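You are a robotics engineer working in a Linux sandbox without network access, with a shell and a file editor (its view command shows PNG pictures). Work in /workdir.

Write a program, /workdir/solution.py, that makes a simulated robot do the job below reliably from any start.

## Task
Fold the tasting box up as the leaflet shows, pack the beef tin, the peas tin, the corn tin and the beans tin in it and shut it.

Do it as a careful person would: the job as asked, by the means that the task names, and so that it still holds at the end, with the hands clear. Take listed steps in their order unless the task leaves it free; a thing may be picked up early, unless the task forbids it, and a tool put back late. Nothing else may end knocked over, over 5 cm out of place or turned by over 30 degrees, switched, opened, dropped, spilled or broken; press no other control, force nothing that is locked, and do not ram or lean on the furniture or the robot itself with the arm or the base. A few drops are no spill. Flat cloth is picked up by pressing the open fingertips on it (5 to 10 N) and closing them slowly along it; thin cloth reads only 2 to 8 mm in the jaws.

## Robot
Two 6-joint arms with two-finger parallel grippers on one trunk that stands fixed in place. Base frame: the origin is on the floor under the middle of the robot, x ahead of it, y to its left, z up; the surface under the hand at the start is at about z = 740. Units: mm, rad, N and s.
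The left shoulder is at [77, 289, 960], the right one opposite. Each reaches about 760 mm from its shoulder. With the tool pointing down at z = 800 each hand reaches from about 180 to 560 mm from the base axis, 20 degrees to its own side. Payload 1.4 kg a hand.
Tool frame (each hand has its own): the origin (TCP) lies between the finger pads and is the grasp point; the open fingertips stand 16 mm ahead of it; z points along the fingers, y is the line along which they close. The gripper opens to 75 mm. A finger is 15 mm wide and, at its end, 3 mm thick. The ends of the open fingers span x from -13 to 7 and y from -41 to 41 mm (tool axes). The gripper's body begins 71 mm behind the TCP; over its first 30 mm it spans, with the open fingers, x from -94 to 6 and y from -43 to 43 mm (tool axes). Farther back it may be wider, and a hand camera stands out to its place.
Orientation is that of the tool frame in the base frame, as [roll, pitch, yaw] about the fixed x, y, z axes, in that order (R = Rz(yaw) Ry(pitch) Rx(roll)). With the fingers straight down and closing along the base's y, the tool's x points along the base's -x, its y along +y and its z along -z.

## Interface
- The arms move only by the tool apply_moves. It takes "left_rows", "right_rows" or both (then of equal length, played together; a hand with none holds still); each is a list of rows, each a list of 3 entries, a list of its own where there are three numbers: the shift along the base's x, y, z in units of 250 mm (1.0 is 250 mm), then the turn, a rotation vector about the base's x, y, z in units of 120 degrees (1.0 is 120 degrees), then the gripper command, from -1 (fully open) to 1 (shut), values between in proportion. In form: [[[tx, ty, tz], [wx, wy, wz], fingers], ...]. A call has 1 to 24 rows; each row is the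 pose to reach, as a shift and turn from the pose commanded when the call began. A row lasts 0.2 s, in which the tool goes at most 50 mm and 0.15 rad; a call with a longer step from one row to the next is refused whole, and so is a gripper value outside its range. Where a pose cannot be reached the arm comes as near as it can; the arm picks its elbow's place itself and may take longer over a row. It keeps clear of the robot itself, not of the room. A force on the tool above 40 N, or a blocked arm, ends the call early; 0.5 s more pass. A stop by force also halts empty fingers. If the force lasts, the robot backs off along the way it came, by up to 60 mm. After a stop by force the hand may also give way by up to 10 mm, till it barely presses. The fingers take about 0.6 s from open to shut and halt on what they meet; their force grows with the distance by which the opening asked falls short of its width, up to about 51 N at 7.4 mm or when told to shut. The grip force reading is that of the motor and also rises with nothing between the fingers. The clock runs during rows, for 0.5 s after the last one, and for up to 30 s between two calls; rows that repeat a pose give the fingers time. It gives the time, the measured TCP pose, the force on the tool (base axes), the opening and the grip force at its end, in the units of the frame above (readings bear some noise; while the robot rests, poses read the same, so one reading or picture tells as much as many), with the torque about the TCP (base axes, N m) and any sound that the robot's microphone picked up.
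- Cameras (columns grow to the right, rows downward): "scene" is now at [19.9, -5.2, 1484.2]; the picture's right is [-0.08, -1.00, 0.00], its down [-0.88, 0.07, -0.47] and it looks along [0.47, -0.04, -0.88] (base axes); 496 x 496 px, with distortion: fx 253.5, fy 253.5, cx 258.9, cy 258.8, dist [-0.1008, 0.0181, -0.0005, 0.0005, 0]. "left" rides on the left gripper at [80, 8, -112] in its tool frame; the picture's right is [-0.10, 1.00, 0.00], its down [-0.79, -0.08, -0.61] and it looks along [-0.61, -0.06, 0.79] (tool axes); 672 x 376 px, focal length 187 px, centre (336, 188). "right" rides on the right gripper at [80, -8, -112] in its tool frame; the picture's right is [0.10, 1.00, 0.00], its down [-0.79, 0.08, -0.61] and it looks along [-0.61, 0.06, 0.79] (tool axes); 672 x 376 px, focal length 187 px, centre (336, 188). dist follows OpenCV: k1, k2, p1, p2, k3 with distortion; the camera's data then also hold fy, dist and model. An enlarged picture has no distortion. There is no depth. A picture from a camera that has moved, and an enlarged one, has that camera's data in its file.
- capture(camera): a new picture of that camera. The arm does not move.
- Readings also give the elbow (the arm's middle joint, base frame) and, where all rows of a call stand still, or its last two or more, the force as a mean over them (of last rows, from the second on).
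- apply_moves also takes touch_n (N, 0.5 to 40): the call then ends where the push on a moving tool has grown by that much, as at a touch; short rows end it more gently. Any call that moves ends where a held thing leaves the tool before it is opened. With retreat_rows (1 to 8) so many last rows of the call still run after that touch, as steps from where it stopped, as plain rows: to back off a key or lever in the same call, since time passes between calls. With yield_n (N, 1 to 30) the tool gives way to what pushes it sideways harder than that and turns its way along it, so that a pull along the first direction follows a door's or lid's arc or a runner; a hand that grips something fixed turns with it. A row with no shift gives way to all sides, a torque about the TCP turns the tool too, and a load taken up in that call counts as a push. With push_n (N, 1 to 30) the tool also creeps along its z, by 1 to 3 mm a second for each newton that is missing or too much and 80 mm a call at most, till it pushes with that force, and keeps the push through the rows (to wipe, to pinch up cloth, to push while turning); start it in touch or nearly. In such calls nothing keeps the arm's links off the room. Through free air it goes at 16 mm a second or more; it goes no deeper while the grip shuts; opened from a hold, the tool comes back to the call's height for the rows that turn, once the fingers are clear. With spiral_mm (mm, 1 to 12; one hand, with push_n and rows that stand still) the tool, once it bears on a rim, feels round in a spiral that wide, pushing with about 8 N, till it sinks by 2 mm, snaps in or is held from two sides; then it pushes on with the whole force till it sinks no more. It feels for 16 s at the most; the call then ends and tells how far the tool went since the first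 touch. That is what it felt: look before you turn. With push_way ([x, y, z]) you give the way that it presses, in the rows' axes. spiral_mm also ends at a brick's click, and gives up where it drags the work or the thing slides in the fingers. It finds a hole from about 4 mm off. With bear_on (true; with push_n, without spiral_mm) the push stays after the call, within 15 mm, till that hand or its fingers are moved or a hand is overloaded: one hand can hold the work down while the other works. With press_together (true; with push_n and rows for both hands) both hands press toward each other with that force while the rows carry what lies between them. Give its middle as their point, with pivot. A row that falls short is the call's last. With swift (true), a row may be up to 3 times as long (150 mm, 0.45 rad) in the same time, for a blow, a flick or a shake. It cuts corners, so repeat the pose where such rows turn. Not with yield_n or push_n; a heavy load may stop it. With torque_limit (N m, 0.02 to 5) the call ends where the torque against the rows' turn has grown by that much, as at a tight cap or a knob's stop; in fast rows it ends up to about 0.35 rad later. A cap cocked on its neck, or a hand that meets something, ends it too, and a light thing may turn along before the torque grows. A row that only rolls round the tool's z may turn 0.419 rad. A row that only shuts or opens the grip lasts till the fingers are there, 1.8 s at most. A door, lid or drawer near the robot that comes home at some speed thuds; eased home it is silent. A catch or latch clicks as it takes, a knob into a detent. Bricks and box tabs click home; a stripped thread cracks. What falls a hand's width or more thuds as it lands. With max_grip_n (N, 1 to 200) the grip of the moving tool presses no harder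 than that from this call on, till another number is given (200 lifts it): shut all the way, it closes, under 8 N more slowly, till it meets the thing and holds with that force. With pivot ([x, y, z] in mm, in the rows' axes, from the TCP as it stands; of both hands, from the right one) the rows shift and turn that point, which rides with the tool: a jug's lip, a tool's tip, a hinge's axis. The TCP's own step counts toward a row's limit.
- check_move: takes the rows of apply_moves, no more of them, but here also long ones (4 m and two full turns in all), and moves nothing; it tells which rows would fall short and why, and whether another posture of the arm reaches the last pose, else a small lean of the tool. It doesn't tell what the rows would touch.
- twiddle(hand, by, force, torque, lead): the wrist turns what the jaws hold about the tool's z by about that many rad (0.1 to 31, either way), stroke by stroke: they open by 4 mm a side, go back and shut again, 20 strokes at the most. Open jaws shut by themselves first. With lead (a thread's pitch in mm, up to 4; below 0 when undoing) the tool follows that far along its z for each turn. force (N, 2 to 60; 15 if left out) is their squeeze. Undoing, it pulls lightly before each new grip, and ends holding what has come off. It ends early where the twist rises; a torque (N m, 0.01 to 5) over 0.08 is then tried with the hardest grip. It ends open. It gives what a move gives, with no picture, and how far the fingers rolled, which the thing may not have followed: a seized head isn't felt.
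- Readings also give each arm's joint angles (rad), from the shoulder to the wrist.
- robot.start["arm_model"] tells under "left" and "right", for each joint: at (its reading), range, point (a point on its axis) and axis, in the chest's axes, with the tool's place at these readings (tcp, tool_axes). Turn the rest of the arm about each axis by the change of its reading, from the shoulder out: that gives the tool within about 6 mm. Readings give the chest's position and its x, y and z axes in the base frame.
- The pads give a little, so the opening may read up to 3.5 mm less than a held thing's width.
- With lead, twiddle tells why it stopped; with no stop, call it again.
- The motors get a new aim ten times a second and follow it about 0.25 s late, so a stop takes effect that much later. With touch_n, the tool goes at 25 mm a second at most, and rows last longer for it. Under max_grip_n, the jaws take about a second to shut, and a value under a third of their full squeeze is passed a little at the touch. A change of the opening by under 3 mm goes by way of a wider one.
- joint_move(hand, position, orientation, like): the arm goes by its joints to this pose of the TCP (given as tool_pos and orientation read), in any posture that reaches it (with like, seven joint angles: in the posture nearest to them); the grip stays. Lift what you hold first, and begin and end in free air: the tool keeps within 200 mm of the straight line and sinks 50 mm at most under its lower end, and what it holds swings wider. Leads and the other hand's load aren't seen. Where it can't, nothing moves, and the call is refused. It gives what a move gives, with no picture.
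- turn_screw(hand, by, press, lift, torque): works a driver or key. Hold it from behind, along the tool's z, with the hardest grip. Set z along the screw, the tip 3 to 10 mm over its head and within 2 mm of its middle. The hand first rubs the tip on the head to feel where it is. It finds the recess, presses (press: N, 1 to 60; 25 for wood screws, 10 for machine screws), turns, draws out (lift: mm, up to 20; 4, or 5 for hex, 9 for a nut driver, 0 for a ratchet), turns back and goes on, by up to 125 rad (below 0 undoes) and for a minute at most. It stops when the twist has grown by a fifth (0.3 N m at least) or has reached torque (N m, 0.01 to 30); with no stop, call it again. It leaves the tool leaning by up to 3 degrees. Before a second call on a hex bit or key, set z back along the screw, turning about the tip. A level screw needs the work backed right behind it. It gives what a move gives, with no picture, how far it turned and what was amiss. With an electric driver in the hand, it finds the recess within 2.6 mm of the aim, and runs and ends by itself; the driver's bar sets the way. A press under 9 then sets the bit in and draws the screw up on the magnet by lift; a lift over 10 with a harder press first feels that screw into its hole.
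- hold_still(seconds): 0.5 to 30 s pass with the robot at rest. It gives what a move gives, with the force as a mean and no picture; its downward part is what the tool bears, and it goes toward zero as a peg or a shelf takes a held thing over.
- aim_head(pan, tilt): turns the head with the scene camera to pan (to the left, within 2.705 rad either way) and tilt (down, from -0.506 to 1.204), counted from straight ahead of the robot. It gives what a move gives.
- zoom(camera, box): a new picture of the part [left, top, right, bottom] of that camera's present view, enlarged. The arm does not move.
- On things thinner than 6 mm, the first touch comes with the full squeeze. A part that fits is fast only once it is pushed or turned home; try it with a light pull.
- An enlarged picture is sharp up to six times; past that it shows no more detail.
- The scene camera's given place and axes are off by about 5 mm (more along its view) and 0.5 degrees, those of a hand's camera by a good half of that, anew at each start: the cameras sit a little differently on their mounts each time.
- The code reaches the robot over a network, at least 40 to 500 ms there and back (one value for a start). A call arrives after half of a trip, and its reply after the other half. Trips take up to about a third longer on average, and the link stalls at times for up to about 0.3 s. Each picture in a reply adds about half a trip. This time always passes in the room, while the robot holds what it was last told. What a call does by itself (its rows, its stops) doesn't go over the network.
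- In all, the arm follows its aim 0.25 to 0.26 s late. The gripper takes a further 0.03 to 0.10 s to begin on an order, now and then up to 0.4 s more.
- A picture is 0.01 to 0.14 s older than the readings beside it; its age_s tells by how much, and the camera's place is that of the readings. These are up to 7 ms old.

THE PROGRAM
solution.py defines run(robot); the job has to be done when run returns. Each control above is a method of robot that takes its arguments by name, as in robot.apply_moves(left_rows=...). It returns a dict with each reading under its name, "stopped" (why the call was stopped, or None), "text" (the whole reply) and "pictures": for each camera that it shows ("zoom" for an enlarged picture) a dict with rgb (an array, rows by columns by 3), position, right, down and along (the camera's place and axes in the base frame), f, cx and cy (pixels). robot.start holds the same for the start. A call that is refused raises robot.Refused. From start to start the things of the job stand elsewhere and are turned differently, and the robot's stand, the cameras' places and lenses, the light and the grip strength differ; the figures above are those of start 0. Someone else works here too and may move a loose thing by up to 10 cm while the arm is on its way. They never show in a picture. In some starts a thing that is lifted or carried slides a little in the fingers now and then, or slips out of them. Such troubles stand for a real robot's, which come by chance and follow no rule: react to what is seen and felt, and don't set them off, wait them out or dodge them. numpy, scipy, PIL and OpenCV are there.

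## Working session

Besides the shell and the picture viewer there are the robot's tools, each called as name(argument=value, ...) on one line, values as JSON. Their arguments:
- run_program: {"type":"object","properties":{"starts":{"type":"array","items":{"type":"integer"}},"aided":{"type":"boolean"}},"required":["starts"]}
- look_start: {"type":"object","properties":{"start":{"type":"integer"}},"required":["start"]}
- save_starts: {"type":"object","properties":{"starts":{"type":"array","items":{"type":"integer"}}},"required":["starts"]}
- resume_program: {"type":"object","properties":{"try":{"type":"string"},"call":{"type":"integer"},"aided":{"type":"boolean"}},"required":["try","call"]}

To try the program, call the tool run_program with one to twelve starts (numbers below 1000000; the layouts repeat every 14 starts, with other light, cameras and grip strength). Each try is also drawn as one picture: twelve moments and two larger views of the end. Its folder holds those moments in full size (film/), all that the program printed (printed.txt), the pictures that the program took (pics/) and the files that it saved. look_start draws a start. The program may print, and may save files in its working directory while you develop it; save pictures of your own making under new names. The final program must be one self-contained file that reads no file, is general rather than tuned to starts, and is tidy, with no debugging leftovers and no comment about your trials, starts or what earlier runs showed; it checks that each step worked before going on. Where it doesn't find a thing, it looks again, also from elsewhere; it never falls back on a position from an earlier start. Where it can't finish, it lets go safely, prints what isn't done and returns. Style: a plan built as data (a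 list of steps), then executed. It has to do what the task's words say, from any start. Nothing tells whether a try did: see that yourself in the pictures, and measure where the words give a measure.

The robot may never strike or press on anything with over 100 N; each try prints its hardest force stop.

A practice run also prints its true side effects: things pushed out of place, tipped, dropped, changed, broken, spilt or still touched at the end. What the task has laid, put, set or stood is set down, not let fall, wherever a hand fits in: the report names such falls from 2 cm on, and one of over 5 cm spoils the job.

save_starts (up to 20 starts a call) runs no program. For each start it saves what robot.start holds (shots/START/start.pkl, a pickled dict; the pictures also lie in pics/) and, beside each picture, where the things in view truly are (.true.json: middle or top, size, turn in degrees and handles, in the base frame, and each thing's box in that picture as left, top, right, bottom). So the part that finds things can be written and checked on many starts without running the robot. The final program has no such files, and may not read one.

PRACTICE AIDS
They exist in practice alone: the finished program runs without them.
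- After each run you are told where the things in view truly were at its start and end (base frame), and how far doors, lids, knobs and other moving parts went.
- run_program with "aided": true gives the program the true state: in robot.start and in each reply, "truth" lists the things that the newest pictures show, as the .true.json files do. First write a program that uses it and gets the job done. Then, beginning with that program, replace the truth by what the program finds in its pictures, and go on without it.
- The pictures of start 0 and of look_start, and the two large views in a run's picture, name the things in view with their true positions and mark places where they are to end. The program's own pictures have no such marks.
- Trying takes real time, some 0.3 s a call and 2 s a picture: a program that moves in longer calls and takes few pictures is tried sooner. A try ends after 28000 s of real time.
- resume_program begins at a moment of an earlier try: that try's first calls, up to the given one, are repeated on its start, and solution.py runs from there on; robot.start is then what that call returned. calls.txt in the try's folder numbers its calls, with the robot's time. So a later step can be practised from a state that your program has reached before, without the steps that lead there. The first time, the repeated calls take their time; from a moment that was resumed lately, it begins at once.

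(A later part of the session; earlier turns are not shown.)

```bash
cd /workdir && head -c 29000 src/e_skills.py
```

```text
# ---------------------------------------------------------------- getting ready

SHOULDER = {hand: np.array([77.0, -SIGN[hand] * 289]) for hand in HANDS}


def take_bearings(job):
    """Look at the flat blank from many poses of each hand, to learn where the hands truly are."""
    hands, eyes = job.hands, job.eyes
    box, views = job.see_box(), []
    first = misfit(job.box_pictures(box)[0], box)
    stand = Box(400, box.pose[1] / 2, 0)
    for hand in HANDS:
        for index, (point, lean, tilt, side) in enumerate(SURVEY):
            way = stand.way(hand, point, pointing(lean, tilt), compass(side), STROKE)
            hands.go(hand, way if index else [way.raised(50), way], rest=2, slack=50)
            views.append((hand, eyes.capture(hand)))
        hands.park()
    head_view = job.box_pictures(box)[0]
    if misfit(head_view, box) > first + 1:
        raise Hitch("the blank has been moved")
    job.box, used = eyes.calibrate(box, head_view, views)
    for hand in HANDS:
        hands.rebase(hand)
        hands.anchor(hand)
    job.notes["views used"], job.tolerance = used, 2


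def slide(hands, paths, force):
    """Press the fingertips on something and draw it over the table, each hand along its path of Ways."""
    aims = {}
    for hand, path in paths.items():
        sag = hands.settle(hand, path[0].raised(12), step=20)
        hands.go(hand, path[0].moved(sag).raised(1), step=4)
        hands.press(hand, force)
        offset = hands.aim[hand].point - path[0].point
        if offset[2] < -10:
            raise Hitch("the finger has found nothing to press on")
        aims[hand] = [way.moved(offset) for way in path]
    ends = {hand: path[-1].point for hand, path in aims.items()}
    for _ in range(4):
        hands.move(aims, step=12, rest=2, slack=90, push_n=force, push_way=DOWN)
        misses = {hand: (ends[hand] - hands.actual(hand).point) * (1, 1, 0) for hand in paths}
        if max(map(norm, misses.values())) < 5:
            break
        aims = {hand: [path[-1].moved(0.8 * misses[hand])] for hand, path in aims.items()}
    eased = {hand: hands.aim[hand].moved(hands.lag(hand) * (0.8, 0.8, 0)) for hand in paths}
    hands.move({hand: [way, way.raised(60)] for hand, way in eased.items()}, slack=90)


def distance_to_path(points, a, b):
    """How far each of the points lies from each segment from `a` to one of `b`."""
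    run = b - a
    share = np.clip((points - a) @ run.T / ((run ** 2).sum(axis=1) + 1e-6), 0, 1)
    return np.linalg.norm(points[:, None] - a - share[..., None] * run, axis=2)


def outline_points(box):
    corners = np.concatenate([slab[0, :, :2] for slab in box.slabs().values()])
    hull = cv2.convexHull(np.float32(corners))[:, 0]
    return np.concatenate([np.linspace(a, b, 12) for a, b in zip(hull, np.roll(hull, -1, axis=0))])


def side_of(job, name):
    return "left" if job.tins[name].centre[1] > job.box.pose[1] else "right"


def awkwardness(job, name, places):
    """For each place of a tin, how far it is from being out of the way and easy to grasp."""
    hand = side_of(job, name)
    reach = np.linalg.norm(places - SHOULDER[hand], axis=1)
    others = np.array([tin.centre[:2] for other, tin in job.tins.items() if other != name])

    def nearest(points):
        return np.linalg.norm(places[:, None] - points, axis=2).min(axis=1)

    wants = [reach - 235, 440 - reach, -SIGN[hand] * places[:, 1] - 215, 440 - np.abs(places[:, 1]),
             places[:, 0] - job.edge - 30, nearest(others) - 90, nearest(outline_points(job.box)) - 45]
    return -np.min(wants, axis=0)


def tin_errands(job):
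    """For each tin that lies awkwardly: the cost of sliding it, its name and a better place."""
    errands = []
    places = np.mgrid[250:520:10, -420:430:10].reshape(2, -1).T.astype(float)
    for name, tin in job.tins.items():
        start = tin.centre[:2]
        if not in_tray(job, name) and awkwardness(job, name, start[None])[0] > 0:
            others = np.array([other.centre[:2] for other in job.tins.values() if other is not tin])
            cost = np.linalg.norm(places - start, axis=1) + 20 * np.maximum(awkwardness(job, name, places) + 22, 0)
            for points, room in ((others, 80), (outline_points(job.box), 45)):
                room = min(room, np.linalg.norm(points - start, axis=1).min())
                cost += 20 * np.maximum(room - distance_to_path(points, start, places).min(axis=0), 0)
            errands.append((cost.min(), name, places[cost.argmin()]))
    return sorted(errands)


def fingertip_at(hand, point, swing=0):
    """The shut fingertip at a point, slanted as the distance from the shoulder asks."""
    outward = np.r_[point[:2] - SHOULDER[hand], 0]
    slant = np.interp(norm(outward), (130, 240, 400, 600), (-25, 0, 0, 35))
    return Way(point, tool_axes(unit(outward) * sin(slant) - UP * cos(slant), yawed(SIGN[hand] * swing) @ -outward))


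def move_tin_aside(job):
    """Slide the most easily moved of the awkwardly lying tins to a better place."""
    hands = job.hands
    _, name, place = tin_errands(job)[0]
    hand = side_of(job, name)
    for swing in (0, 45, 90, -45):
        start, goal = (fingertip_at(hand, np.r_[at, TABLE + TIN[2]], swing) for at in (job.tins[name].centre[:2], place))
        if hands.in_reach(hand, [start.raised(70), start, goal]):
            break
    hands.approach(hand, start.raised(40), clearance=90)
    seen = job.tin_in(job.eyes.capture(hand), name)
    if seen is not None:
        job.tins[name] = seen
        if norm(seen.centre[:2] - start.point[:2]) > 25:
            raise Hitch(f"the {name} has been moved")
        start = fingertip_at(hand, seen.centre + UP * TIN[2] / 2, swing)
    slide(hands, {hand: [start, goal]}, force=4)
    job.tins[name] = job.tins[name]._replace(centre=np.r_[place, TABLE + TIN[2] / 2])
    hands.park()
    job.see_tins([other for other in job.tins if side_of(job, other) == hand and not in_tray(job, other)])


def slide_box(job, x):
    """Slide the box to lie straight before the robot at x: by both its side flaps while they
    lie flat, and by a pinch on the right side once that stands."""
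    hands, box = job.hands, job.box
    change = (x, 0, 0) - box.pose
    change[2] = np.clip(change[2], -45, 45)
    shares = np.linspace(0, 1, 2 + int((norm(change[:2]) + 2 * abs(change[2])) / 10))
    stages = [Box(*(box.pose + share * change), box.angles) for share in shares]
    if box["right side"] < 60:
        paths = {hand: [fingertip_at(hand, stage.origin + stage.vector(hand, (105, 0, CARD))) for stage in stages]
                 for hand in HANDS}
        for hand, path in paths.items():
            hands.approach(hand, path[0].raised(50), clearance=110)
        slide(hands, paths, force=6)
    else:
        point = 86.5 + 32 * cos(box["right side"]), 0, 32
        path = [stage.way("right", point, pointing(), NEAR) for stage in stages]
        hands.approach("right", path[0].opened(36).raised(45))
        sag = hands.settle("right", path[0].opened(36), step=15)
        hands.grip("right", 0)
        hands.go("right", [way.moved(sag).raised(3) for way in path] + [path[-1].moved(sag)], step=12, rest=1)
        hands.grip("right", 36)
    job.box = stages[-1]
    hands.park()
    job.see_box({"right side": job.box["right side"]})


# ---------------------------------------------------------------- folding

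# A flap beside the floor or the lid: u of its crease, its length, the v and the tilt at which the hands work
# on it, how far it is bent to loosen it, how far it is pressed over and where it should then come to rest.
Flap = namedtuple("Flap", "name hinge length v tilt swing overfold rest")
SIDE, WING = Flap("side", 86.5, 47, -2, 0, 45, 152, 85), Flap("wing", 82, 38, 192, 12, 51, 173, 94)
LIGHTLY = {"slack": 90, "push_n": 4, "push_way": DOWN}


def hold_down(job, hand, point, along=pointing(22), spine=NEAR, force=20, height=CARD):
    """Pin the box to the table with shut fingertips, and see where it lies now."""
    before = job.box
    way = before.way(hand, (*point, height + 12), along, spine)
    job.hands.approach(hand, way.raised(45))
    job.hands.go(hand, way, step=15, rest=1)
    job.hands.press(hand, force, bear_on=True)
    if norm(job.see_box().pose - before.pose) > 12:
        raise Hitch("the box has been moved")
    return job.box


def touch_down(hands, hand, way):
    """Set the working fingertip lightly on the table."""
    hands.go(hand, way.raised(8), step=15, rest=1)
    hands.go(hand, way, step=4)
    hands.go(hand, way, rest=8, **LIGHTLY)


def loosen(job, hand, flap):
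    """Pin a flat flap to the table and swing the rest of the card up by its far edge, where the
    friction of a pad is enough. The flap keeps some of the bend, so a finger can get under it.
    Tells whether the card stayed on the pad."""
    hands, helper = job.hands, OTHER[hand]
    box = hold_down(job, hand, (flap.hinge + 13, flap.v), pointing(22, flap.tilt))
    far = box[f"{helper} {flap.name}"]
    overhang = flap.length * cos(min(far, 90))
    radius = 2 * flap.hinge + (overhang if far < 45 else 2)

    def pad(turn, depth):
        point = radius * cos(turn) - flap.hinge - depth, flap.v, radius * sin(turn)
        return box.way(helper, point, pointing(15, flap.tilt), NEAR, 50, finger=(1, 0, 0))

    outside = pad(0, radius - 2 * flap.hinge - overhang - 14)
    hands.approach(helper, outside.raised(60), clearance=110)
    touch_down(hands, helper, outside)
    hands.go(helper, pad(0, 28), step=6, **LIGHTLY)
    hands.go(helper, pad(8, 28), step=5, slack=90)
    hands.go(helper, [pad(turn, 28) for turn in (16, 24, 32, 42)], step=12, slack=90)
    held = box.vector(helper, (1, 0, 0)) @ hands.lag(helper) > 5
    hands.go(helper, [pad(flap.swing, 28), pad(42, 28)], step=12, slack=90)
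    hands.go(helper, [pad(32, 28), pad(24, 22), pad(16, 12), outside.raised(50)], step=20, slack=90)
    hands.go(hand, hands.aim[hand].raised(24), step=4, slack=90)
    hands.park()
    job.see_box()
    return held


def fold_flap(job, hand, flap):
    """Work a pad under the edge of a flap, raise the flap and press it so far over that it
    springs back to upright: after a try that left it short of that, so much the farther."""
    hands, crease, hinge, radius = job.hands, f"{hand} {flap.name}", flap.hinge, 0.72 * flap.length
    overfold = flap.overfold
    if crease in job.notes and job.box[crease] > 60:
        overfold = job.notes[crease] + min(8, flap.rest - job.box[crease])
    if job.box[crease] < 25 and not any(loosen(job, hand, flap) for _ in range(3)):
        print(f"the card keeps slipping off the finger as the {crease} is loosened")
    box = hold_down(job, OTHER[hand], (42, flap.v - 10), pointing(22, flap.tilt))

    def pad(u, w, gap=38):
        return box.way(hand, (u, flap.v, w), pointing(21, flap.tilt), NEAR, gap, finger=(1, 0, 0))

    edge = hinge + flap.length
    hands.approach(hand, pad(edge + 12, 60), clearance=110)
    touch_down(hands, hand, pad(edge + 10, 0))
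    hands.go(hand, pad(edge - 24, 0), step=5, **LIGHTLY)
    hands.go(hand, [pad(edge - inset, share * flap.length) for inset, share in ((32, 0.3), (42, 0.55), (54, 0.72))],
             step=5, slack=90)
    for angle, gap in ((90, 38), (120, 28), (138, 20)):
        u, w = hinge + radius * cos(angle) - 20 * sin(angle), CARD / 2 + radius * sin(angle) + 4 * cos(angle)
        hands.go(hand, pad(u, w, gap), step=8, slack=90)
    for _ in range(20):
        u_now, _, w_now = box.local(hand, hands.fingertip(hand, pad(0, 0)))
        angle = np.degrees(np.arctan2(w_now - CARD / 2, u_now - hinge)) % 360
        if angle > overfold - 0.7:
            break
        u += np.clip(0.5 * (hinge + radius * cos(angle + 5) - u_now), -3, 3)
        w -= min(2.5, 0.5 + 1.2 * radius * np.radians(overfold - angle))
        hands.go(hand, pad(u, w, 20), step=4, slack=90)
    job.notes[crease] = angle
    hands.go(hand, [pad(hinge + (radius + 3) * cos(a), (radius + 3) * sin(a), 20) for a in (140, 115, 90, 70)]
             + [pad(hinge + 25, 80, 20)])


def round_corner(end, angle, radius=42):
    """A point on an ear that is folded in by `angle`, at the front (end -1) or back (1) corner."""
    return 87 - radius * sin(angle), end * (70.7 + radius * cos(angle)), 22


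def fold_front_ear(job, hand):
    hands, box = job.hands, hold_down(job, OTHER[hand], (25, -15))

    def tip(angle, lean, radius=42):
        along = pointing(lean, np.interp(angle, (10, 70), (0, 22)))
        return box.way(hand, round_corner(-1, angle, radius), along, compass(305))

    hands.approach(hand, tip(-50, 30, 46).backed(80))
    hands.go(hand, tip(-50, 30, 46), step=25)
    hands.go(hand, [tip(*stage) for stage in ((-20, 30), (10, 30), (40, 26), (65, 22), (90, 18), (115, 12), (132, 8))],
             step=15, rest=1)
    hands.go(hand, [tip(angle, 15) for angle in (105, 75, 45)] + [tip(45, 15).moved(box.vector(hand, (35, 0, 80)))])


def fold_back_ear(job, hand):
    """Sweep the ear in with the inner finger, then squeeze it against the side between the jaws."""
    hands, box = job.hands, hold_down(job, OTHER[hand], (25, -15))

    def inner(angle, lean, gap, radius=42):
        return box.way(hand, round_corner(1, angle, radius), pointing(lean), compass(175), gap, finger=(-1, 0, 0))

    def astride(v, gap):
        return box.way(hand, (88.5, v, 20), pointing(), NEAR, gap, finger=(1, 0, 0))

    hands.approach(hand, inner(-55, 28, 20, 44).backed(80))
    hands.go(hand, inner(-55, 28, 20, 44), step=25)
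    hands.go(hand, [inner(*stage) for stage in ((-20, 28, 20), (10, 26, 30), (40, 18, 50), (65, 8, 65),
                                                (90, 0, 60), (115, 0, 50))] + [astride(42, 30)], step=15)
    hands.go(hand, [astride(38, 18), astride(36, 7)], step=15, rest=3)
    hands.grip(hand, 50)
    hands.go(hand, hands.aim[hand].raised(70))


def loosen_front(job):
    """Pin the front wall to the table and tip the tray up by its right side, so that the wall keeps a bend."""
    hands, hand, helper = job.hands, "right", "left"
    box = hold_down(job, helper, (3, -83), pointing(12, 20))

    def pinch(turn, gap=0):
        point = 88, -74 + 102 * cos(turn) - 28 * sin(turn), CARD / 2 + 102 * sin(turn) + 28 * cos(turn)
        return box.way(hand, point, pointing(6, 0.7 * turn), NEAR, gap)

    start = pinch(0, 44).moved(box.vector(hand, (4, 0, 0)))
    hands.approach(hand, start.raised(45))
    sag = hands.settle(hand, start, step=15)
    hands.go(hand, pinch(0, 16).moved(sag), rest=1)
    hands.grip(hand, 0, force=28)
    hands.go(hand, [pinch(turn).moved(sag).raised(turn / 6) for turn in (10, 20, 30, 40, 48)],
             step=10, rest=1, carrying=True)
    hands.go(hand, [pinch(turn).moved(sag) for turn in (40, 30, 18)], step=15)
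    hands.go(helper, hands.aim[helper].backed(80), step=15, slack=90)
    hands.go(hand, [pinch(turn).moved(sag) for turn in (9, 0)], step=10)
    hands.grip(hand, 44)
    hands.park()


def raise_front(job):
    """Work a pad under the long front flap and swing it up against the ears."""
    hands, hand = job.hands, "right"
    loosen_front(job)
    job.see_box({"front wall": 18, "right side": 80})
    box = hold_down(job, "left", (35, -5))

    def swung(angle, radius, lean, tilt, gap):
        point = 20, -74 - radius * cos(angle), CARD / 2 + radius * sin(angle)
        return box.way(hand, point, pointing(lean, tilt), OUTWARD, gap, finger=(0, -1, 0))

    hands.approach(hand, swung(25, 116, 18, 4, STROKE), clearance=90)
    hands.go(hand, swung(6, 106, 18, 4, STROKE), step=15, rest=1)
    for stage in ((9, 85, 18, 8, 75), (18, 77, 18, 14, 75), (28, 77, 18, 17, 75), (40, 77, 18, 17, 65), (55, 77, 18, 17, 55),
                  (70, 77, 18, 17, 45), (85, 76, 20, 17, 35), (98, 74, 25, 17, 30)):
        hands.go(hand, swung(*stage), step=10, slack=60)
    hands.go(hand, [swung(angle, radius, 25, 17, gap) for angle, radius, gap in (
        (80, 76, 30), (65, 76, 40), (45, 80, 50), (40, 115, 60), (55, 150, 60))])


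def hold_side(job):
    """Pinch the left side as it leans, and pin the box by it."""
    hands, hand, box = job.hands, "left", job.box
    astride = box.way(hand, (93, -5, 22), pointing(18), NEAR, 44)
    hands.approach(hand, astride.backed(55))
    if norm(job.see_box().pose - box.pose) > 8:
        raise Hitch("the box has been moved")
    sag = hands.settle(hand, astride, step=15)
    hands.go(hand, astride.opened(14).moved(sag), rest=1)
    hands.grip(hand, 0)
    hands.press(hand, 20, bear_on=True)
    job.see_box({"front wall": box["front wall"]})


def straighten_side(job):
    """Turn the pinched side upright, where its end stops the front wall."""
    hands, hand = job.hands, "left"
    upright = job.box.way(hand, (0, 0, 0), pointing(-2), NEAR).axes
    hands.go(hand, Way(hands.aim[hand].point + job.box.vector(hand, (-8, 0, 0)), upright),
             step=1.5, rest=1, slack=90, push_n=12, push_way=DOWN)
    hands.press(hand, 20, bear_on=True)


def roll_front(job):
    """Roll the front flap over the ears, with the outer finger backing the wall. Then squeeze the
    two walls together while the other hand bears on their top, so that the tabs drop into the slots."""
    hands, hand, helper = job.hands, "right", "left"
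    hold_side(job)

    def inner(v, w, tilt=15, gap=0):
        return job.box.way(hand, (30, v, w), pointing(27, tilt), OUTWARD, gap, finger=(0, 1, 0))

    def swung(angle, radius=83, tilt=15):
        return inner(-74 - radius * cos(angle), CARD / 2 + radius * sin(angle), tilt)

    def outer(v, w, tilt, gap):
        return job.box.way(hand, (30, v, w), pointing(27, tilt), OUTWARD, gap, finger=(0, -1, 0))

    def roll(*stages):
        for angle, radius, tilt, outside in stages:
            v = -69 + radius * sin(angle)
            hands.go(hand, inner(v, 48 + radius * cos(angle), tilt, v + outside), step=8, rest=1)

    def on_top(v, w):
        return job.box.way(helper, (63, v, w), pointing(22), NEAR)

    hands.approach(hand, inner(-168, 120, 5), clearance=120)
    if job.notes.get("rolled"):
        straighten_side(job)
        hands.go(hand, [outer(*stage) for stage in ((-135, 70, 35, 75), (-116, 24, 35, 75), (-95, 31, 35, 65),
                                                    (-74, 30, 35, 48), (-73, 28, 18, 41))], step=10, rest=1)
    else:
        hands.go(hand, [swung(19, 104, 5), swung(21, 88, 8), swung(30), swung(40)], step=20)
        hands.go(hand, [swung(50), swung(60), swung(70)], step=10)
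        straighten_side(job)
        for angle in (85, 100):
            hands.go(hand, [swung(angle - 8), swung(angle)], step=10)
        hands.go(hand, inner(-47, 79), step=8, rest=1)
        if job.box.axes[:, 1] @ hands.lag(hand) > -3:
            raise Hitch("the finger has missed the front flap")
        roll((60, 38, 15, 80), (80, 38, 15, 80), (100, 36, 15, 80))
    roll((115, 34, 8, 76), (130, 34, 8, 76), (145, 34, 8, 76))
    job.notes["rolled"] = True

    hands.go(helper, hands.aim[helper].raised(3), step=4, slack=90)
    hands.grip(helper, 30)
    hands.lift(helper, 65)
    job.box.angles.update(TRAY)
    job.see_box()
    hands.heard.clear()
    for v in (-68.5, -74, -63):
        hands.go(helper, [hands.aim[helper].raised(max(0, TABLE + 70 - hands.aim[helper].point[2])), on_top(v, 75)])
        hands.settle(helper, on_top(v, 58), step=10)
        hands.press(helper, 12, bear_on=True)
        if hands.actual(helper).point[2] > TABLE + 42:
            break
    for force, w in ((18, 4), (22, 2), (22, 6), (22, 0)):
        hands.go(hand, inner(-49, w, -2, 30), step=4, rest=1)
        for gap in (18, 12, 8, 4, 0):
            hands.go(hand, inner(-70 + gap / 2, w, -2, gap), rest=1)
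        hands.grip(hand, 30)
        if "click" in " ".join(hands.heard):
            break
        hands.press(helper, force, bear_on=True)
    hands.go(hand, hands.aim[hand].moved(job.box.vector(hand, (25, 0, 60))))
    hands.press(helper, 20)
    if "click" not in " ".join(hands.heard):
        hands.park()
        if job.see_box(SPRUNG_BACK)["front wall"] < 82:
            raise Hitch("the tabs have not caught")
    job.locked = TRAY
    job.box.angles.update(TRAY)


def hold_tray(job):
    return hold_down(job, "left", (38, -22), pointing(25, 9), OUTWARD, 14)


def raise_back(job):
    """Take the lid lightly by a wing and swing it up against the back ears."""
    hands, hand = job.hands, "right"
    box = hold_tray(job)

    def on_wing(wall, tilt, gap=0, along=92):
        return box.way(hand, (81, *on_lid(wall, 0, along, 17)), pointing(0, tilt), NEAR, gap)

    wall = box["back wall"]
    start = on_wing(wall, 20 + wall / 2, 30, 94)
    hands.approach(hand, start.backed(70))
    sag = hands.settle(hand, start, step=20)
    hands.grip(hand, 0, force=12)
    for angle, tilt in ((25, 35), (50, 48), (70, 56), (82, 60), (92, 62)):
        if angle > wall + 10:
            hands.go(hand, [on_wing(angle - 10, tilt - 3).moved(sag), on_wing(angle, tilt).moved(sag)], step=15, rest=1)
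    hands.go(hand, [on_wing(75, 55).moved(sag), on_wing(55, 45).moved(sag)], step=15)
    hands.grip(hand, 30)
    hands.go(hand, hands.aim[hand].backed(70))


def fold_tuck(job):
    """Draw the lid up by a finger behind its end, pinch the tuck flap and twist it over."""
    hands, hand = job.hands, "right"
    box = hold_tray(job)
    slope = box["back wall"] + 0.75 * box["lid"]

    def hook(wall, push, lean, tilt, gap):
        v, w = on_lid(wall, 0, 175)
        point = 28, v + 26 * sin(tilt) - push, w - 26
        return box.way(hand, point, pointing(lean, tilt), OUTWARD, gap, finger=(0, 1, 0))

    def pinch(wall, tilt, gap=0):
        v, w = on_lid(wall, 0, 134)
        return box.way(hand, (30, v - 12 * sin(tilt), w + 12 * cos(tilt)), pointing(20, tilt), OUTWARD, gap)

    start = box.way(hand, (25, *on_lid(slope, 0, 175 - 56 / cos(slope))), pointing(40, 7), OUTWARD, STROKE,
                    finger=(0, -1, 0))
    hands.approach(hand, start.backed(70), clearance=190)
    hands.go(hand, start, step=20, rest=1)
    hands.go(hand, [hook(*stage) for stage in ((slope, 10, 38, 9, STROKE), (max(42, slope), 14, 30, 16, STROKE),
                                               (55, 9, 22, 18, 70), (70, 5, 20, 14, 55), (84, 2, 20, 6, 36))],
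             step=15, rest=1)
    sag = hands.settle(hand, pinch(84, 2, 24))
    hands.go(hand, pinch(84, 2).moved(sag), rest=4)
    if hands.reading(hand).gap < 1:
        raise Hitch("the finger has missed the lid's end")
    for wall, tilt in ((75, 20), (62, 38), (50, 50), (42, 57), (38, 66), (34, 73)):
        hands.go(hand, pinch(wall, tilt).moved(sag), step=12, rest=1)
    hands.grip(hand, 70)
    hands.go(hand, [hands.aim[hand].moved(box.vector(hand, step)) for step in ((15, -12, 8), (25, -15, 45), (70, -5, 100))])
```

```bash
cd /workdir && cat src/f_pack.py src/g_plan.py
```

```text
# ---------------------------------------------------------------- packing

SLOT_U, BACK_ROW, FRONT_ROW = 37.5, 37.0, -23.0
GRIP_DEPTH = 11.0


def in_tray(job, name):
    u, v, _ = job.box.local("right", job.tins[name].centre)
    return abs(u) < 85 and abs(v) < 72


def extent(job, name, hand="right"):
    """Least and greatest (u, v) of a tin."""
    tin = job.tins[name]
    corners = np.array([job.box.local(hand, corner) for corner in tin.centre + (TIN_CORNERS * TIN) @ tin.axes.T])
    return corners.min(axis=0)[:2], corners.max(axis=0)[:2]


def packed(job, name):
    """Whether the tin lies in a quarter of the tray, clear of where the wings and the tuck flap go."""
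    low, high = extent(job, name)
    return (in_tray(job, name) and low[0] > -76 and high[0] < 76 and low[1] > -57 and np.all(high - low < (73, 61))
            and (low[0] > -2 or high[0] < 2) and (low[1] > 2 or high[1] < 10))


def free_slot(job, hand, name):
    """(u, v) for the next tin on that hand's side, keeping clear of those already in,
    and the v at which to lower it, so that the fingers miss the back ear."""
    others = [extent(job, other, hand) for other in job.tins if other != name and in_tray(job, other)]
    same_side = [(low[1], high[1]) for low, high in others if low[0] + high[0] > 0]
    behind = [front for front, back in same_side if front + back > 10]
    v = np.clip(min(behind) - 34, FRONT_ROW - 6, FRONT_ROW + 1) if behind else BACK_ROW
    beside = [high[0] for low, high in others if low[0] + high[0] < 0 and abs(low[1] + high[1] - 2 * v) < 90]
    return np.clip(max(beside, default=-10) + 40, SLOT_U, SLOT_U + 3), v, v if same_side else v - 8


def grasp_of(job, hand, tin, gap):
    """Fingers down on either side of the tin, in the easier of the two ways round."""
    arm = job.hands.arms[hand]
    ways = [Way(tin.centre + UP * (TIN[2] / 2 - GRIP_DEPTH), tool_axes(DOWN, sign * tin.axes[:, 0]), gap)
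            for sign in (1, -1)]
    return min(ways, key=lambda way: 10 * arm.posture(way)[1] + abs(arm.posture(way)[0][5]))


def tin_in_hand(job, hand, name):
    """How the tin sits between the fingers: its middle and its axes in the tool frame."""
    picture, tool = job.eyes.capture(hand), job.hands.actual(hand)

    def seat(values):
        return Tin(np.array([values[0], 0, values[1] + TIN[2] / 2 - GRIP_DEPTH]),
                   spin((0, 1, 0), np.radians(values[2])) @ np.diag([1, -1, -1]))

    def in_room(values):
        return Tin(tool.point + tool.axes @ seat(values).centre, tool.axes @ seat(values).axes)

    tin, quality = fit_tin(picture, name, in_room, np.zeros(3), np.diag([1, 0.7, 1.5]))
    if quality < 0.4 or not 45 < tool.gap < 58:
        raise Hitch(f"the {name} is not seen between the fingers")
    return Tin(tool.axes.T @ (tin.centre - tool.point), tool.axes.T @ tin.axes)


def put_down(hands, hand, way, gap):
    """Lower what the hand holds till it bears, and let go unless it bears well above `way`."""
    hands.go(hand, way.raised(9), step=10, rest=1, carrying=True)
    hands.press(hand, 4, carrying=True)
    if hands.actual(hand).point[2] > way.point[2] + 7:
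        raise Hitch("the tin has come down on something")
    hands.grip(hand, gap)
    hands.go(hand, hands.aim[hand].raised(70), step=20)


def pack_tin(job, name):
    hands, box = job.hands, job.box
    hand = "left" if box.local("right", job.tins[name].centre)[0] < 0 else "right"
    gap = 62 if in_tray(job, name) else STROKE
    grasp = grasp_of(job, hand, job.tins[name], gap)
    hands.approach(hand, grasp.raised(55), clearance=110)
    seen = job.tin_in(job.eyes.capture(hand), name)
    if seen is None or norm(seen.centre - job.tins[name].centre) > 25:
        raise Hitch(f"the {name} is not where it was")
    grasp = grasp_of(job, hand, seen, gap)
    sag = hands.settle(hand, grasp.raised(22), step=15)
    hands.go(hand, grasp.moved(sag), step=8, rest=1)
    hands.grip(hand, 0)
    u, v, entry = free_slot(job, hand, name)
    try:
        carried = grasp.opened(0)
        beside = [] if in_tray(job, name) else [box.way(hand, (150, entry, 38), pointing(), OUTWARD)]
        path = [carried.raised(29), *beside]
        over = box.way(hand, (u, entry, 72), pointing(), OUTWARD)
        hands.go(hand, [*path, path[-1].raised(33), over], step=25, rest=1, carrying=True)
        seat = tin_in_hand(job, hand, name)

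        def holding(v, w):
            level = box.way(hand, (u, v, w + TIN[2] / 2), pointing(), OUTWARD)
            axes = level.axes @ np.diag([1, -1, -1]) @ seat.axes.T
            return Way(level.point - axes @ seat.centre, axes)

        placing = hands.settle(hand, holding(entry, 56), step=10, carrying=True)
        hands.go(hand, holding(entry, 30).moved(placing), step=10, carrying=True)
        placing = hands.settle(hand, holding(entry, 28), sag=placing, step=10, carrying=True) * (1, 1, 0)
        hands.go(hand, holding(entry, 16).moved(placing), step=10, carrying=True)
        put_down(hands, hand, holding(v, CARD).moved(placing), 57)
        job.tins[name] = Tin(box.origin + box.vector(hand, (u, v, CARD + TIN[2] / 2)), box.axes)
    except Hitch:
        if hands.aim[hand].gap == 0 and hands.reading(hand).gap > 40:
            here = hands.aim[hand]
            hands.go(hand, [here.raised(max(0, TABLE + 80 - here.point[2])), carried.raised(70), carried.raised(25)])
            put_down(hands, hand, carried.raised(15), gap)
        raise


# ---------------------------------------------------------------- shutting

def lid_slope(box):
    return box["back wall"] + box["lid"]


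def draw_lid_over(job, hand):
    """Hook the far finger behind the lid's end and push the lid over by its outer face, till the tuck flap
    hangs over the front wall, just under the near finger. The other hand pins the box by that wall's top."""
    hands, wall, lid = job.hands, job.box["back wall"], job.box["lid"]
    box = hold_down(job, OTHER[hand], (66, -69), pointing(45), NEAR, 14, height=48)

    def hook(slope, off=2, gap=STROKE):
        upright = min(90, max(wall, slope - lid))
        lean, tilt = np.interp(slope, (35, 90), (36, 22)), np.interp(slope, (35, 70, 95, 150), (5, 12, 12, 5))
        v, w = on_lid(upright, slope - upright, 136)
        down = max(slope, 90 + tilt)
        point = 10, v - 26 * cos(down) + off * sin(down), w - 26 * sin(down) - off * cos(down)
        return box.way(hand, point, pointing(lean, tilt), OUTWARD, gap, finger=(0, 1, 0))

    behind = hook(wall + lid, 24)
    hands.approach(hand, behind.backed(90), clearance=230)
    hands.go(hand, behind, step=20, rest=1)
    hands.go(hand, hook(wall + lid, 0), step=8)
    for slopes in (range(40, 111, 10), (120, 130, 140, 150, 156)):
        hands.go(hand, [hook(max(slope, wall + lid)) for slope in slopes], step=12, rest=1)
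        seen = job.glance({"back wall": 90, "lid": slopes[-1] - 90})
        if lid_slope(seen) < slopes[-1] - 25:
            raise Hitch("the lid has not come along with the finger")
        job.box = Box(*seen.pose, job.box.angles)
    sag = hands.settle(hand, hook(156), step=5)
    hands.go(hand, hook(156, gap=44).moved(sag), rest=3)


def shut_lid(job):
    """Draw the lid over and push its tuck flap in behind the front wall with the near finger,
    while the other hand keeps the box from sliding."""
    hands, hand, helper = job.hands, "right", "left"
    draw_lid_over(job, hand)
    box = job.box

    def backstop(u, v, w):
        return box.way(helper, (u, v, w), pointing(20, 5), OUTWARD)

    def on_tuck(slope, fold):
        v, w = on_lid(90, slope - 90, 136)
        down = slope + fold
        point = 8, v + 24 * cos(down) + 3 * sin(down), w + 24 * sin(down) - 3 * cos(down)
        return box.way(hand, point, pointing(22, 20), OUTWARD, 40, finger=(0, -1, 0))

    hands.go(helper, [hands.aim[helper].backed(70), backstop(150, 92, 110), backstop(40, 92, 40), backstop(0, 92, 14)],
             rest=1)
    hands.settle(helper, backstop(0, 89, 10), step=5)
    hands.press(helper, 15, bear_on=True)
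    extra = np.zeros(3)
    for slope, fold, tries in ((156, 74, 1), (157, 88, 2), (158, 107, 4), (164, 107, 3), (168, 101, 2)):
        way = on_tuck(slope, fold)
        for _ in range(tries):
            hands.go(hand, way.moved(extra), step=5, rest=1, slack=60)
            _, v, w = box.axes.T @ (way.point - hands.fingertip(hand, way))
            if max(abs(v), abs(w)) < 1.5 or tries == 1:
                break
            push = np.clip(1.6 * v, -8, 8)
            extra = extra + box.axes @ (0, push, np.clip(0.8 * w, -8, 8) + 0.35 * push)
    hands.go(hand, hands.aim[hand].moved(0.7 * hands.lag(hand)), step=5, rest=1)

    here = hands.aim[helper]
    hands.go(helper, [here.moved(box.vector(helper, step)) for step in ((0, 12, 20), (60, 25, 90))])
    hands.park([helper])
    for tilt, v, w in ((10, -28, 63), (0, -28, 63), (-10, -27, 62), (-20, -24, 60), (-22, -22, 54)):
        hands.go(hand, box.way(hand, (10, v, w), pointing(22, tilt), OUTWARD, 40, finger=(0, 1, 0)), step=4, rest=1)
    hands.go(hand, hands.aim[hand].raised(25), step=4)


def press_lid(job):
    """Press the lid down near its front till it lies level with the walls."""
    hands, hand = job.hands, "right"
    way = job.box.way(hand, (0, -35, 49), pointing(15), OUTWARD)
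    hands.approach(hand, way.raised(50))
    for height in (6, 2, -1, -4, -7, -10):
        hands.go(hand, way.raised(height), step=4, rest=1)
        if hands.actual(hand).point[2] < way.point[2]:
            break
    hands.go(hand, way.raised(30), step=6)
    job.notes["pressed"] = True


# ---------------------------------------------------------------- the plan

# act(job, *arguments) does the step and done(job) tells whether it holds. `shape` names the
# creases that it moves, with the angles at which they should come to rest; `place` gives
# the x at which the box has to lie for it; `tins` are the tins to look at afterwards, and
# `aside` asks for a look from the side as well. The steps in `needs` have to hold at each try.
Step = namedtuple("Step", "name act arguments done shape place tins tries aside needs",
                  defaults=({}, None, (), 4, False, ()))


def blank_place(job):
    """The ears on the table, and the front flap far enough from the robot's body."""
    return max(436, job.edge + 155)


def tray_place(job):
    """Near enough to reach behind the lid."""
    return max(324, job.edge + 64)


def shutting_place(job):
    """Near enough to reach behind the lid, with all of the box on the table."""
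    return max(324, job.edge + 88)


def within(**limits):
    return lambda job: all(low <= job.box[name.replace("_", " ")] <= high for name, (low, high) in limits.items())


def fold_step(name, act, hand, crease, rest, low, high, place, also=(), flap=None):
    crease = f"{hand} {crease}"
    return Step(name.format(hand), act, (hand, flap) if flap else (hand,), within(**{crease: (low, high)}),
                {crease: rest, **{f"{hand} {other}": angle for other, angle in also}}, place)


PLAN = [
    Step("take the bearings of the hands", take_bearings, (), lambda job: job.notes.get("views used", 0) >= 8),
    *[fold_step("fold up the {} side", fold_flap, hand, "side", 85, 77, 115, blank_place,
                (("front ear", -15), ("back ear", -15)), SIDE) for hand in HANDS[::-1]],
    *[step for hand in HANDS[::-1] for step in (
        fold_step("fold in the {} front ear", fold_front_ear, hand, "front ear", 67, 55, 130, blank_place,
                  (("side", 80),)),
        fold_step("fold in the {} back ear", fold_back_ear, hand, "back ear", 92, 84, 130, blank_place,
                  (("side", 78),)))],
    Step("raise the front wall", raise_front, (), within(front_wall=(32, 100)), {"front wall": 43}, blank_place),
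    Step("roll the inner wall down into its slots", roll_front, (), lambda job: bool(job.locked),
         SPRUNG_BACK, blank_place, aside=True, needs=("raise the front wall",)),
    *[fold_step("fold the lid's {} wing", fold_flap, hand, "wing", 94, 87, 120, tray_place, (), WING) for hand in HANDS[::-1]],
    Step("raise the back wall", raise_back, (), within(back_wall=(22, 100)), {"back wall": 31}, tray_place),
    Step("fold the tuck flap", fold_tuck, (), within(tuck=(54, 110)), {"back wall": 28, "tuck": 65}, tray_place,
         needs=("raise the back wall",)),
    *[Step("pack the " + name, pack_tin, (name,), lambda job, name=name: packed(job, name), {}, tray_place, (name,), 6)
      for name in TIN_COLOURS],
    Step("shut the lid", shut_lid, (), lambda job: lid_slope(job.box) > 160, SHUT, shutting_place,
         aside=True, needs=("fold the tuck flap",)),
    Step("press the lid home", press_lid, (), lambda job: "pressed" in job.notes and lid_slope(job.box) > 177,
         SHUT, aside=True, needs=("shut the lid",)),
]


def free_hand(hands, hand):
    """Let go of whatever the fingers pinch or straddle, and rise clear of it."""
    gap = hands.reading(hand).gap
    if hands.aim[hand].gap < 1 and gap > 40:
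        hands.press(hand, 4)
    if 1 < gap < STROKE - 5:
        hands.grip(hand, min(STROKE, gap + 25))
    here = hands.aim[hand]
    clear = here.backed(25).raised(max(0, TABLE + 60 - here.point[2]))
    if gap > 1:
        hands.go(hand, [clear, clear.opened(STROKE).raised(max(0, TABLE + 210 - clear.point[2]))], slack=90)
    else:
        hands.go(hand, clear, slack=90)


def withdraw(job):
    """Free and park both hands, one after the other if they are in each other's way."""
    hands = job.hands
    for groups in ([HANDS], [["right"], ["left"]], [["left"], ["right"]]):
        try:
            for hand in HANDS[::-1]:
                if not hands.parked(hand):
                    free_hand(hands, hand)
            for group in groups:
                hands.park(group)
            return
        except Hitch as hitch:
            print("while withdrawing:", hitch)


def make_ready(job, step):
    """See that the tins are out of the way and in reach, and that the box lies where the step needs it."""
    def astray():
        return np.any(np.abs(job.box.pose - (step.place(job), 0, 0)) > (16, 28, 8))

    if astray() or step.tins or not job.tins:
        job.see_tins([name for name in TIN_COLOURS if name not in job.tins or not in_tray(job, name)])
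    for _ in range(10):
        if tin_errands(job):
            move_tin_aside(job)
        elif astray():
            slide_box(job, step.place(job) - 4)
        else:
            return
    raise Hitch("the box and the tins will not stay where they are slid")


def perform(job, step):
    for _ in range(step.tries):
        if job.tins and step.done(job):
            return True
        if not all(perform(job, earlier) for earlier in PLAN if earlier.name in step.needs):
            return False
        try:
            if step.place:
                make_ready(job, step)
            step.act(job, *step.arguments)
        except Hitch as hitch:
            print(f"{step.name}: {hitch}")
        withdraw(job)
        try:
            job.see_box(step.shape, [job.side_view()] if step.aside else [])
            job.see_tins(step.tins)
        except Hitch as hitch:
            print(f"{step.name}: {hitch}")
        if step.done(job):
            return True
    return False


def run(robot):
    job = Job(robot)
    for index, step in enumerate(PLAN):
        if not perform(job, step):
            print("Not done:", "; ".join(later.name for later in PLAN[index:]))
            return
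    print("The box is folded, packed and shut.")
```

```bash
cd /workdir && cat src/z_dev.py && cat ed.py lg.sh && cat r6.py r4.py
```

```text
# ================================================================ DEV ONLY
import pickle, sys, time, traceback
from PIL import Image
LOG=open("log.txt","w"); T0=time.time(); DEV=dict(n=0,truth={},shots=[],last={},rec=[],job=None)
def log(*a): print(*a,file=LOG,flush=True)
I=lambda a:str(np.round(a).astype(int).tolist()).replace(" ","")
F1=lambda a:"["+",".join("%.1f"%x for x in a)+"]"
AB=lambda n:"LID" if n=="lid" else "TK" if n=="tuck" else "".join(w[0] for w in n.split()).upper()
def tname(n): return n.replace("tasting box ","").replace("lid wing","wing").replace("lid flap","tuck")
def tangles(): return {n:t["now"] for n,t in DEV["truth"].items() if "now" in t and n in PANELS}
def tpose():
    b=DEV["truth"].get("tasting box"); return None if b is None else np.array([*b["centre"][:2],(b["yaw"]+270)%360-180])
def caller():
    f=sys._getframe(2)
    while f.f_code.co_name in("call","_call","move","go","settle","approach","press","grip","lift","anchor","capture","zoom","<lambda>","in_reach","placed","<listcomp>","<genexpr>"): f=f.f_back
    return "%s:%d"%(f.f_code.co_name[:10],f.f_lineno)
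_call=Hands.call
def call(s,control,**kw):
    short=""
    if control=="apply_moves" and CHECK:
        DEV["n"]+=1; c=s.robot.check_move(**{k:v for k,v in kw.items() if k.endswith("_rows")})
        if "every row is in reach" not in c["text"]: short=" SHORT "+c["text"][:170].replace("\n"," ")
    DEV["n"]+=1
    t0=time.time()
    try: r=_call(s,control,**kw); DEV.setdefault("spent",{}); DEV["spent"][control]=DEV["spent"].get(control,0)+time.time()-t0
    except Hitch as e: log("[%d] %s REFUSED %s"%(DEV["n"],caller(),str(e)[:150])); raise
    for t in r.get("truth") or []: DEV["truth"][tname(t["name"])]=t
    if control=="apply_moves": DEV["pending"]=("[%d] %s"%(DEV["n"],caller()),[k[:-5] for k in kw if k.endswith("_rows")],short,r)
    return r
Hands.call=call
_lag=Hands.lag; _rebase=Hands.rebase
def flush(s):
    if not DEV.get("pending"): return
    o,hs,short,r=DEV.pop("pending"); job=DEV["job"]; box=getattr(job,"box",None) or Box(400,0,0)
    for h in hs: o+=" %s p%s e%s F%s o%.0f"%(h[0],I(box.local("right",s.actual(h).point)),I(box.axes.T@_lag(s,h)),I(box.axes.T@np.array(r[h+"_force"])),r[h+"_opening"])
    a=tangles(); o+=" |"+"".join(" %s=%.0f"%(AB(n),v) for n,v in a.items() if abs(v-DEV["last"].get(n,0))>1.5)
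    DEV["last"].update({n:v for n,v in a.items() if abs(v-DEV["last"].get(n,0))>1.5})
    p=tpose()
    if p is not None and np.abs(p-DEV["last"].get("pose",0)).max()>1.5: DEV["last"]["pose"]=p; o+=" box%s"%I(p)
    for n in TIN_COLOURS:
        if n in DEV["truth"]:
            c=np.array(DEV["truth"][n]["centre"])
            if np.abs(c-DEV["last"].setdefault(n,c)).max()>3: DEV["last"][n]=c; o+=" %s%s"%(n[:-4],I(c-(0,0,750)))
    log(o+(" STOP "+r["stopped"][:110] if r["stopped"] else "")+(" HEARD "+r["heard"] if r.get("heard") else "")+short)
def lag(s,h): flush(s); return _lag(s,h)
def rebase(s,h,gap=None): flush(s); return _rebase(s,h,gap)
Hands.lag=lag; Hands.rebase=rebase
def pack_picture(p,shot):
    return dict(jpg=cv2.imencode(".png",shot["rgb"])[1],shot={k:v for k,v in shot.items() if k!="rgb"},position=p.position,axes=p.axes,clear=np.packbits(p.clear>0),white=p.white_used,camera=p.camera)
_placed=Eyes.placed
def placed(s,camera,shot):
    p=_placed(s,camera,shot); p.shot=shot; p.white_used=s.whites[camera]; p.camera=camera; DEV["pic"]=p; return p
Eyes.placed=placed
def record(kind,pics,**kw):
    with open("rec.pkl","ab") as f: pickle.dump(dict(kind=kind,n=DEV["n"],pics=[pack_picture(p,p.shot) for p in pics],truth=dict(DEV["truth"]),**kw),f)
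_bp=Job.box_pictures
def box_pictures(s,*b,**k): DEV["bp"]=_bp(s,*b,**k); return DEV["bp"]
Job.box_pictures=box_pictures
_see=Job.see_box
def see_box(s,shape=None,views=()):
    DEV["job"]=s; before=s.box; t0=time.time(); fail=None
    try: _see(s,shape,views)
    except Hitch as e: fail=e
    b=s.box; a=tangles(); p=tpose(); record("box",DEV["bp"]+list(views),before=(before.pose,before.angles),shape=shape,after=(b.pose,b.angles),fail=bool(fail))
    log("[%d] SEE%s %s%s mis%.1f"%(DEV["n"]," FAILED" if fail else "",F1(b.pose),"" if p is None else " d"+F1(b.pose-p),misfit(DEV["bp"][0],b)),
        " ".join("%s=%.0f"%(AB(n),v)+("/%.0f"%a[n] if n in a else "") for n,v in b.angles.items() if n in (shape or {}) or abs(v-a.get(n,v))>4),"%.0fs"%(time.time()-t0))
    if TRUE_ANGLES and a:
        s.box=fit_box(DEV["bp"],Box(*(p+DEV.get("gauge",0) if fail else b.pose),{**b.angles,**a}),{})[0]; DEV["gauge"]=s.box.pose-p; return s.box
    if fail: raise fail
    return b
Job.see_box=see_box
_gl=Job.glance
def glance(s,shape):
    b=_gl(s,shape); a=tangles(); p=tpose(); record("glance",DEV["bp"],before=(s.box.pose,s.box.angles),shape=shape,after=(b.pose,b.angles),fail=False)
    log("[%d] GLANCE %s%s mis%.1f"%(DEV["n"],F1(b.pose),"" if p is None else " d"+F1(b.pose-p),misfit(DEV["bp"][0],b))," ".join("%s=%.0f/%.0f"%(AB(n),b[n],a.get(n,-99)) for n in shape)); return b
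Job.glance=glance
_tin_in=Job.tin_in
def tin_in(s,picture,name):
    t=_tin_in(s,picture,name); record("tin",[picture],name=name,found=None if t is None else tuple(t)); g=DEV["truth"].get(name)
    yaw=lambda t:np.degrees(np.arctan2(t.axes[1,0],t.axes[0,0]))
    if t is not None or picture.camera!="scene": log("[%d] TIN %s %s"%(DEV["n"],name[:-4],picture.camera),"none" if t is None else I([*t.centre[:2],yaw(t)])+(" d"+F1([*(t.centre-g["centre"]),(yaw(t)-g["yaw"]+90)%180-90]) if g else ""))
    if t is None and TRUE_TINS and g and picture.camera!="scene": t=Tin(np.array(g["centre"])+np.r_[DEV.get("gauge",np.zeros(3))[:2],0],yawed(g["yaw"]))
    return t
Job.tin_in=tin_in
_tih=tin_in_hand
def tin_in_hand(job,hand,name):
    try: t=_tih(job,hand,name); log("   seat",F1(t.centre),"pitch %.1f"%np.degrees(np.arcsin(t.axes[2,0]))); return t
    finally: record("held",[DEV["pic"]],name=name,tool=tuple(job.hands.actual(hand)))
_cal=Eyes.calibrate
def calibrate(s,box,head_view,views):
    t0=time.time(); record("cal",[head_view]+[p for _,p in views],views=[(h,p.fixing,p.joints,tuple(p.read)) for h,p in views],box=box.pose,model=s.hands.robot.start["arm_model"],chest=s.hands.robot.start["chest position"])
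    b,used=_cal(s,box,head_view,views); p=tpose()
    log("CAL used",used,"blank d",None if p is None else F1(b.pose-p),*["%s off%s t%s s%.1f"%(h[0],F1(np.degrees(a.offsets)),I(a.shift),100*a.stretch[0]) for h,a in s.hands.arms.items()],"%.0fs"%(time.time()-t0))
    if TIPS:
        for h in HANDS:
            s.hands.approach(h,Box(330,0,0).way(h,(150,0,150),pointing(),OUTWARD,75)); q=s.placed(h,s.hands.call("zoom",camera=h,box=[260,130,412,215])["pictures"]["zoom"]); record("tips",[q],hand=h,tool=tuple(s.hands.actual(h))); s.hands.park()
    return b,used
Eyes.calibrate=calibrate
def stored_bearings(job):
    m=DEV["model"]; c=(CALS or {}).get(str([round(x,2) for x in m["left"]["at"]+m["right"]["at"]]))
    if c is None: return take_bearings(job)
    for k,a in job.hands.arms.items(): a.adopt(np.concatenate(c["arms"][k])); job.hands.rebase(k); job.hands.anchor(k)
    job.eyes.head_turn,job.eyes.head_shift=map(np.array,c["head"]); job.eyes.overview=job.eyes.capture("scene"); job.notes["views used"]=15; job.tolerance=2; job.see_box()
PLAN[0]=PLAN[0]._replace(act=stored_bearings)
_perform=perform
def perform(job,step):
    DEV["job"]=job; log("=== %s (call %d, %.0f s real, %.0f s robot)"%(step.name,DEV["n"],time.time()-T0,job.hands.reply["time"]))
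    with open("state.pkl","ab") as f: pickle.dump(dict(step=step.name,n=DEV["n"],arms={h:(a.offsets,a.shift,a.stretch,a.mount) for h,a in job.hands.arms.items()},model=DEV["model"],whites=job.eyes.whites,head=(job.eyes.head_turn,job.eyes.head_shift),edge=job.edge,box=(job.box.pose,job.box.angles),tins={n:tuple(t) for n,t in job.tins.items()},notes=job.notes,locked=job.locked),f)
    ok=_perform(job,step._replace(tries=min(step.tries,TRIES)))
    if STOP_AFTER and STOP_AFTER in step.name: log("stopped for practice"); return False
    return ok
_print=print
def print(*a,**k):
    if "file" not in k: log("!!",*a)
    _print(*a,**k)
_run=run
def run(robot):
    global PLAN
    try:
        if RESUME:
            st=RESUME; A=np.array; robot.start["arm_model"]=DEV["model"]=st["model"]; DEV["n"]=st["n"]; job=Job.__new__(Job); job.hands=h=Hands(robot); job.eyes=e=Eyes.__new__(Eyes)
            for k,a in h.arms.items(): a.adopt(np.concatenate(st["arms"][k])); h.rebase(k,min(75,h.reply[k+"_opening"])); h.anchor(k)
            e.hands=h; e.whites={k:np.float32(v) for k,v in st["whites"].items()}; e.head_turn,e.head_shift=map(A,st["head"]); e.overview=e.capture("scene")
            job.edge=st["edge"]; job.tolerance=2; job.box=Box(*st["box"][0],st["box"][1]); job.tins={n:Tin(*map(A,t)) for n,t in st["tins"].items()}; job.notes=st["notes"]; job.locked=st.get("locked",{})
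            for step in PLAN[[s.name for s in PLAN].index(st["step"]):]:
                if not perform(job,step): break
        else: DEV["model"]=robot.start["arm_model"]; _run(robot)
    except Exception: log(traceback.format_exc()); raise
    log("spent",{k:round(v) for k,v in DEV["spent"].items()},"cpu %.0f"%time.process_time())
    log("END call %d, %.0f s real"%(DEV["n"],time.time()-T0),{AB(n):round(v) for n,v in tangles().items()})
def sub(path,a,b,n=1):
    path='/workdir/src/'+[f for f in __import__('os').listdir('/workdir/src') if f.startswith(path)][0]
    s=open(path).read(); assert a in s,(path,a); open(path,'w').write(s.replace(a,b) if n==0 else s.replace(a,b,n))
def block(path,start,end,new):
    path='/workdir/src/'+[f for f in __import__('os').listdir('/workdir/src') if f.startswith(path)][0]
    s=open(path).read(); a=s.index(start); b=s.index(end,a+1) if end else len(s); open(path,'w').write(s[:a]+new+s[b:])
#!/bin/bash
# lg.sh run_start from-pattern [lines]  : compact log view
grep -v "take_beari\|park:\|withdraw" /workdir/runs/$1/log.txt | grep -A${3:-40} -m1 -- "$2" | sed 's/ |$//' | cut -c1-${4:-150}
from r4 import *
np.set_printoptions(precision=2)
for run in ('074_start29','074_start37'):
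  a=arms_of(run)['right']
  for x in (324,340,361,375):
    box=Box(x,0,0); print(run,x,end=': ')
    for u,lean in ((30,32),(25,40),(20,45),(40,36)):
        w=box.way('right',(u,290,85),pointing(lean,6),OUTWARD,75,finger=(0,1,0)); r,j=a.reachable(w); z=box.axes.T@r.axes[:,2]; xx=box.axes.T@r.axes[:,1]
        print('u%d L%d -> lean%.0f tilt%.0f ytilt %.0f;'%(u,lean,np.degrees(np.arcsin(-z[0])),np.degrees(np.arctan2(z[1],-z[2])),np.degrees(np.arcsin(abs(xx[2])))),end=' ')
    print()
from off import *
import sys
def states(run):
    out=[]
    with open(f'runs/{run}/state.pkl','rb') as f:
        while True:
            try: out.append(pickle.load(f))
            except EOFError: return out
def arms_of(run):
    st=states(run)[-1]; ch=np.array([0,0,960.]); a={h:Arm(st['model'][h],ch) for h in HANDS}
    for h in HANDS: a[h].adopt(np.concatenate(st['arms'][h]))
    return a
if __name__=='__main__':
  np.set_printoptions(precision=2)
  for run,x in (('071_start1',349),('071_start2',353),('071_start11',351)):
    a=arms_of(run)['right']; box=Box(x,0,0); print(run,a.limits)
    for p,lean,tilt in (((10,267,105),30,12),((10,232,111),30,12),((10,190,160),22,12),((10,267,105),22,22),((30,250,105),30,30)):
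        w=box.way('right',p,pointing(lean,tilt),OUTWARD,75,finger=(0,1,0)); r,j=a.reachable(w); z=box.axes.T@r.axes[:,2]
        print(p,lean,tilt,'->',j,'lean%.0f tilt%.0f'%(np.degrees(np.arcsin(-z[0])),np.degrees(np.arctan2(z[1],-z[2]))))
```

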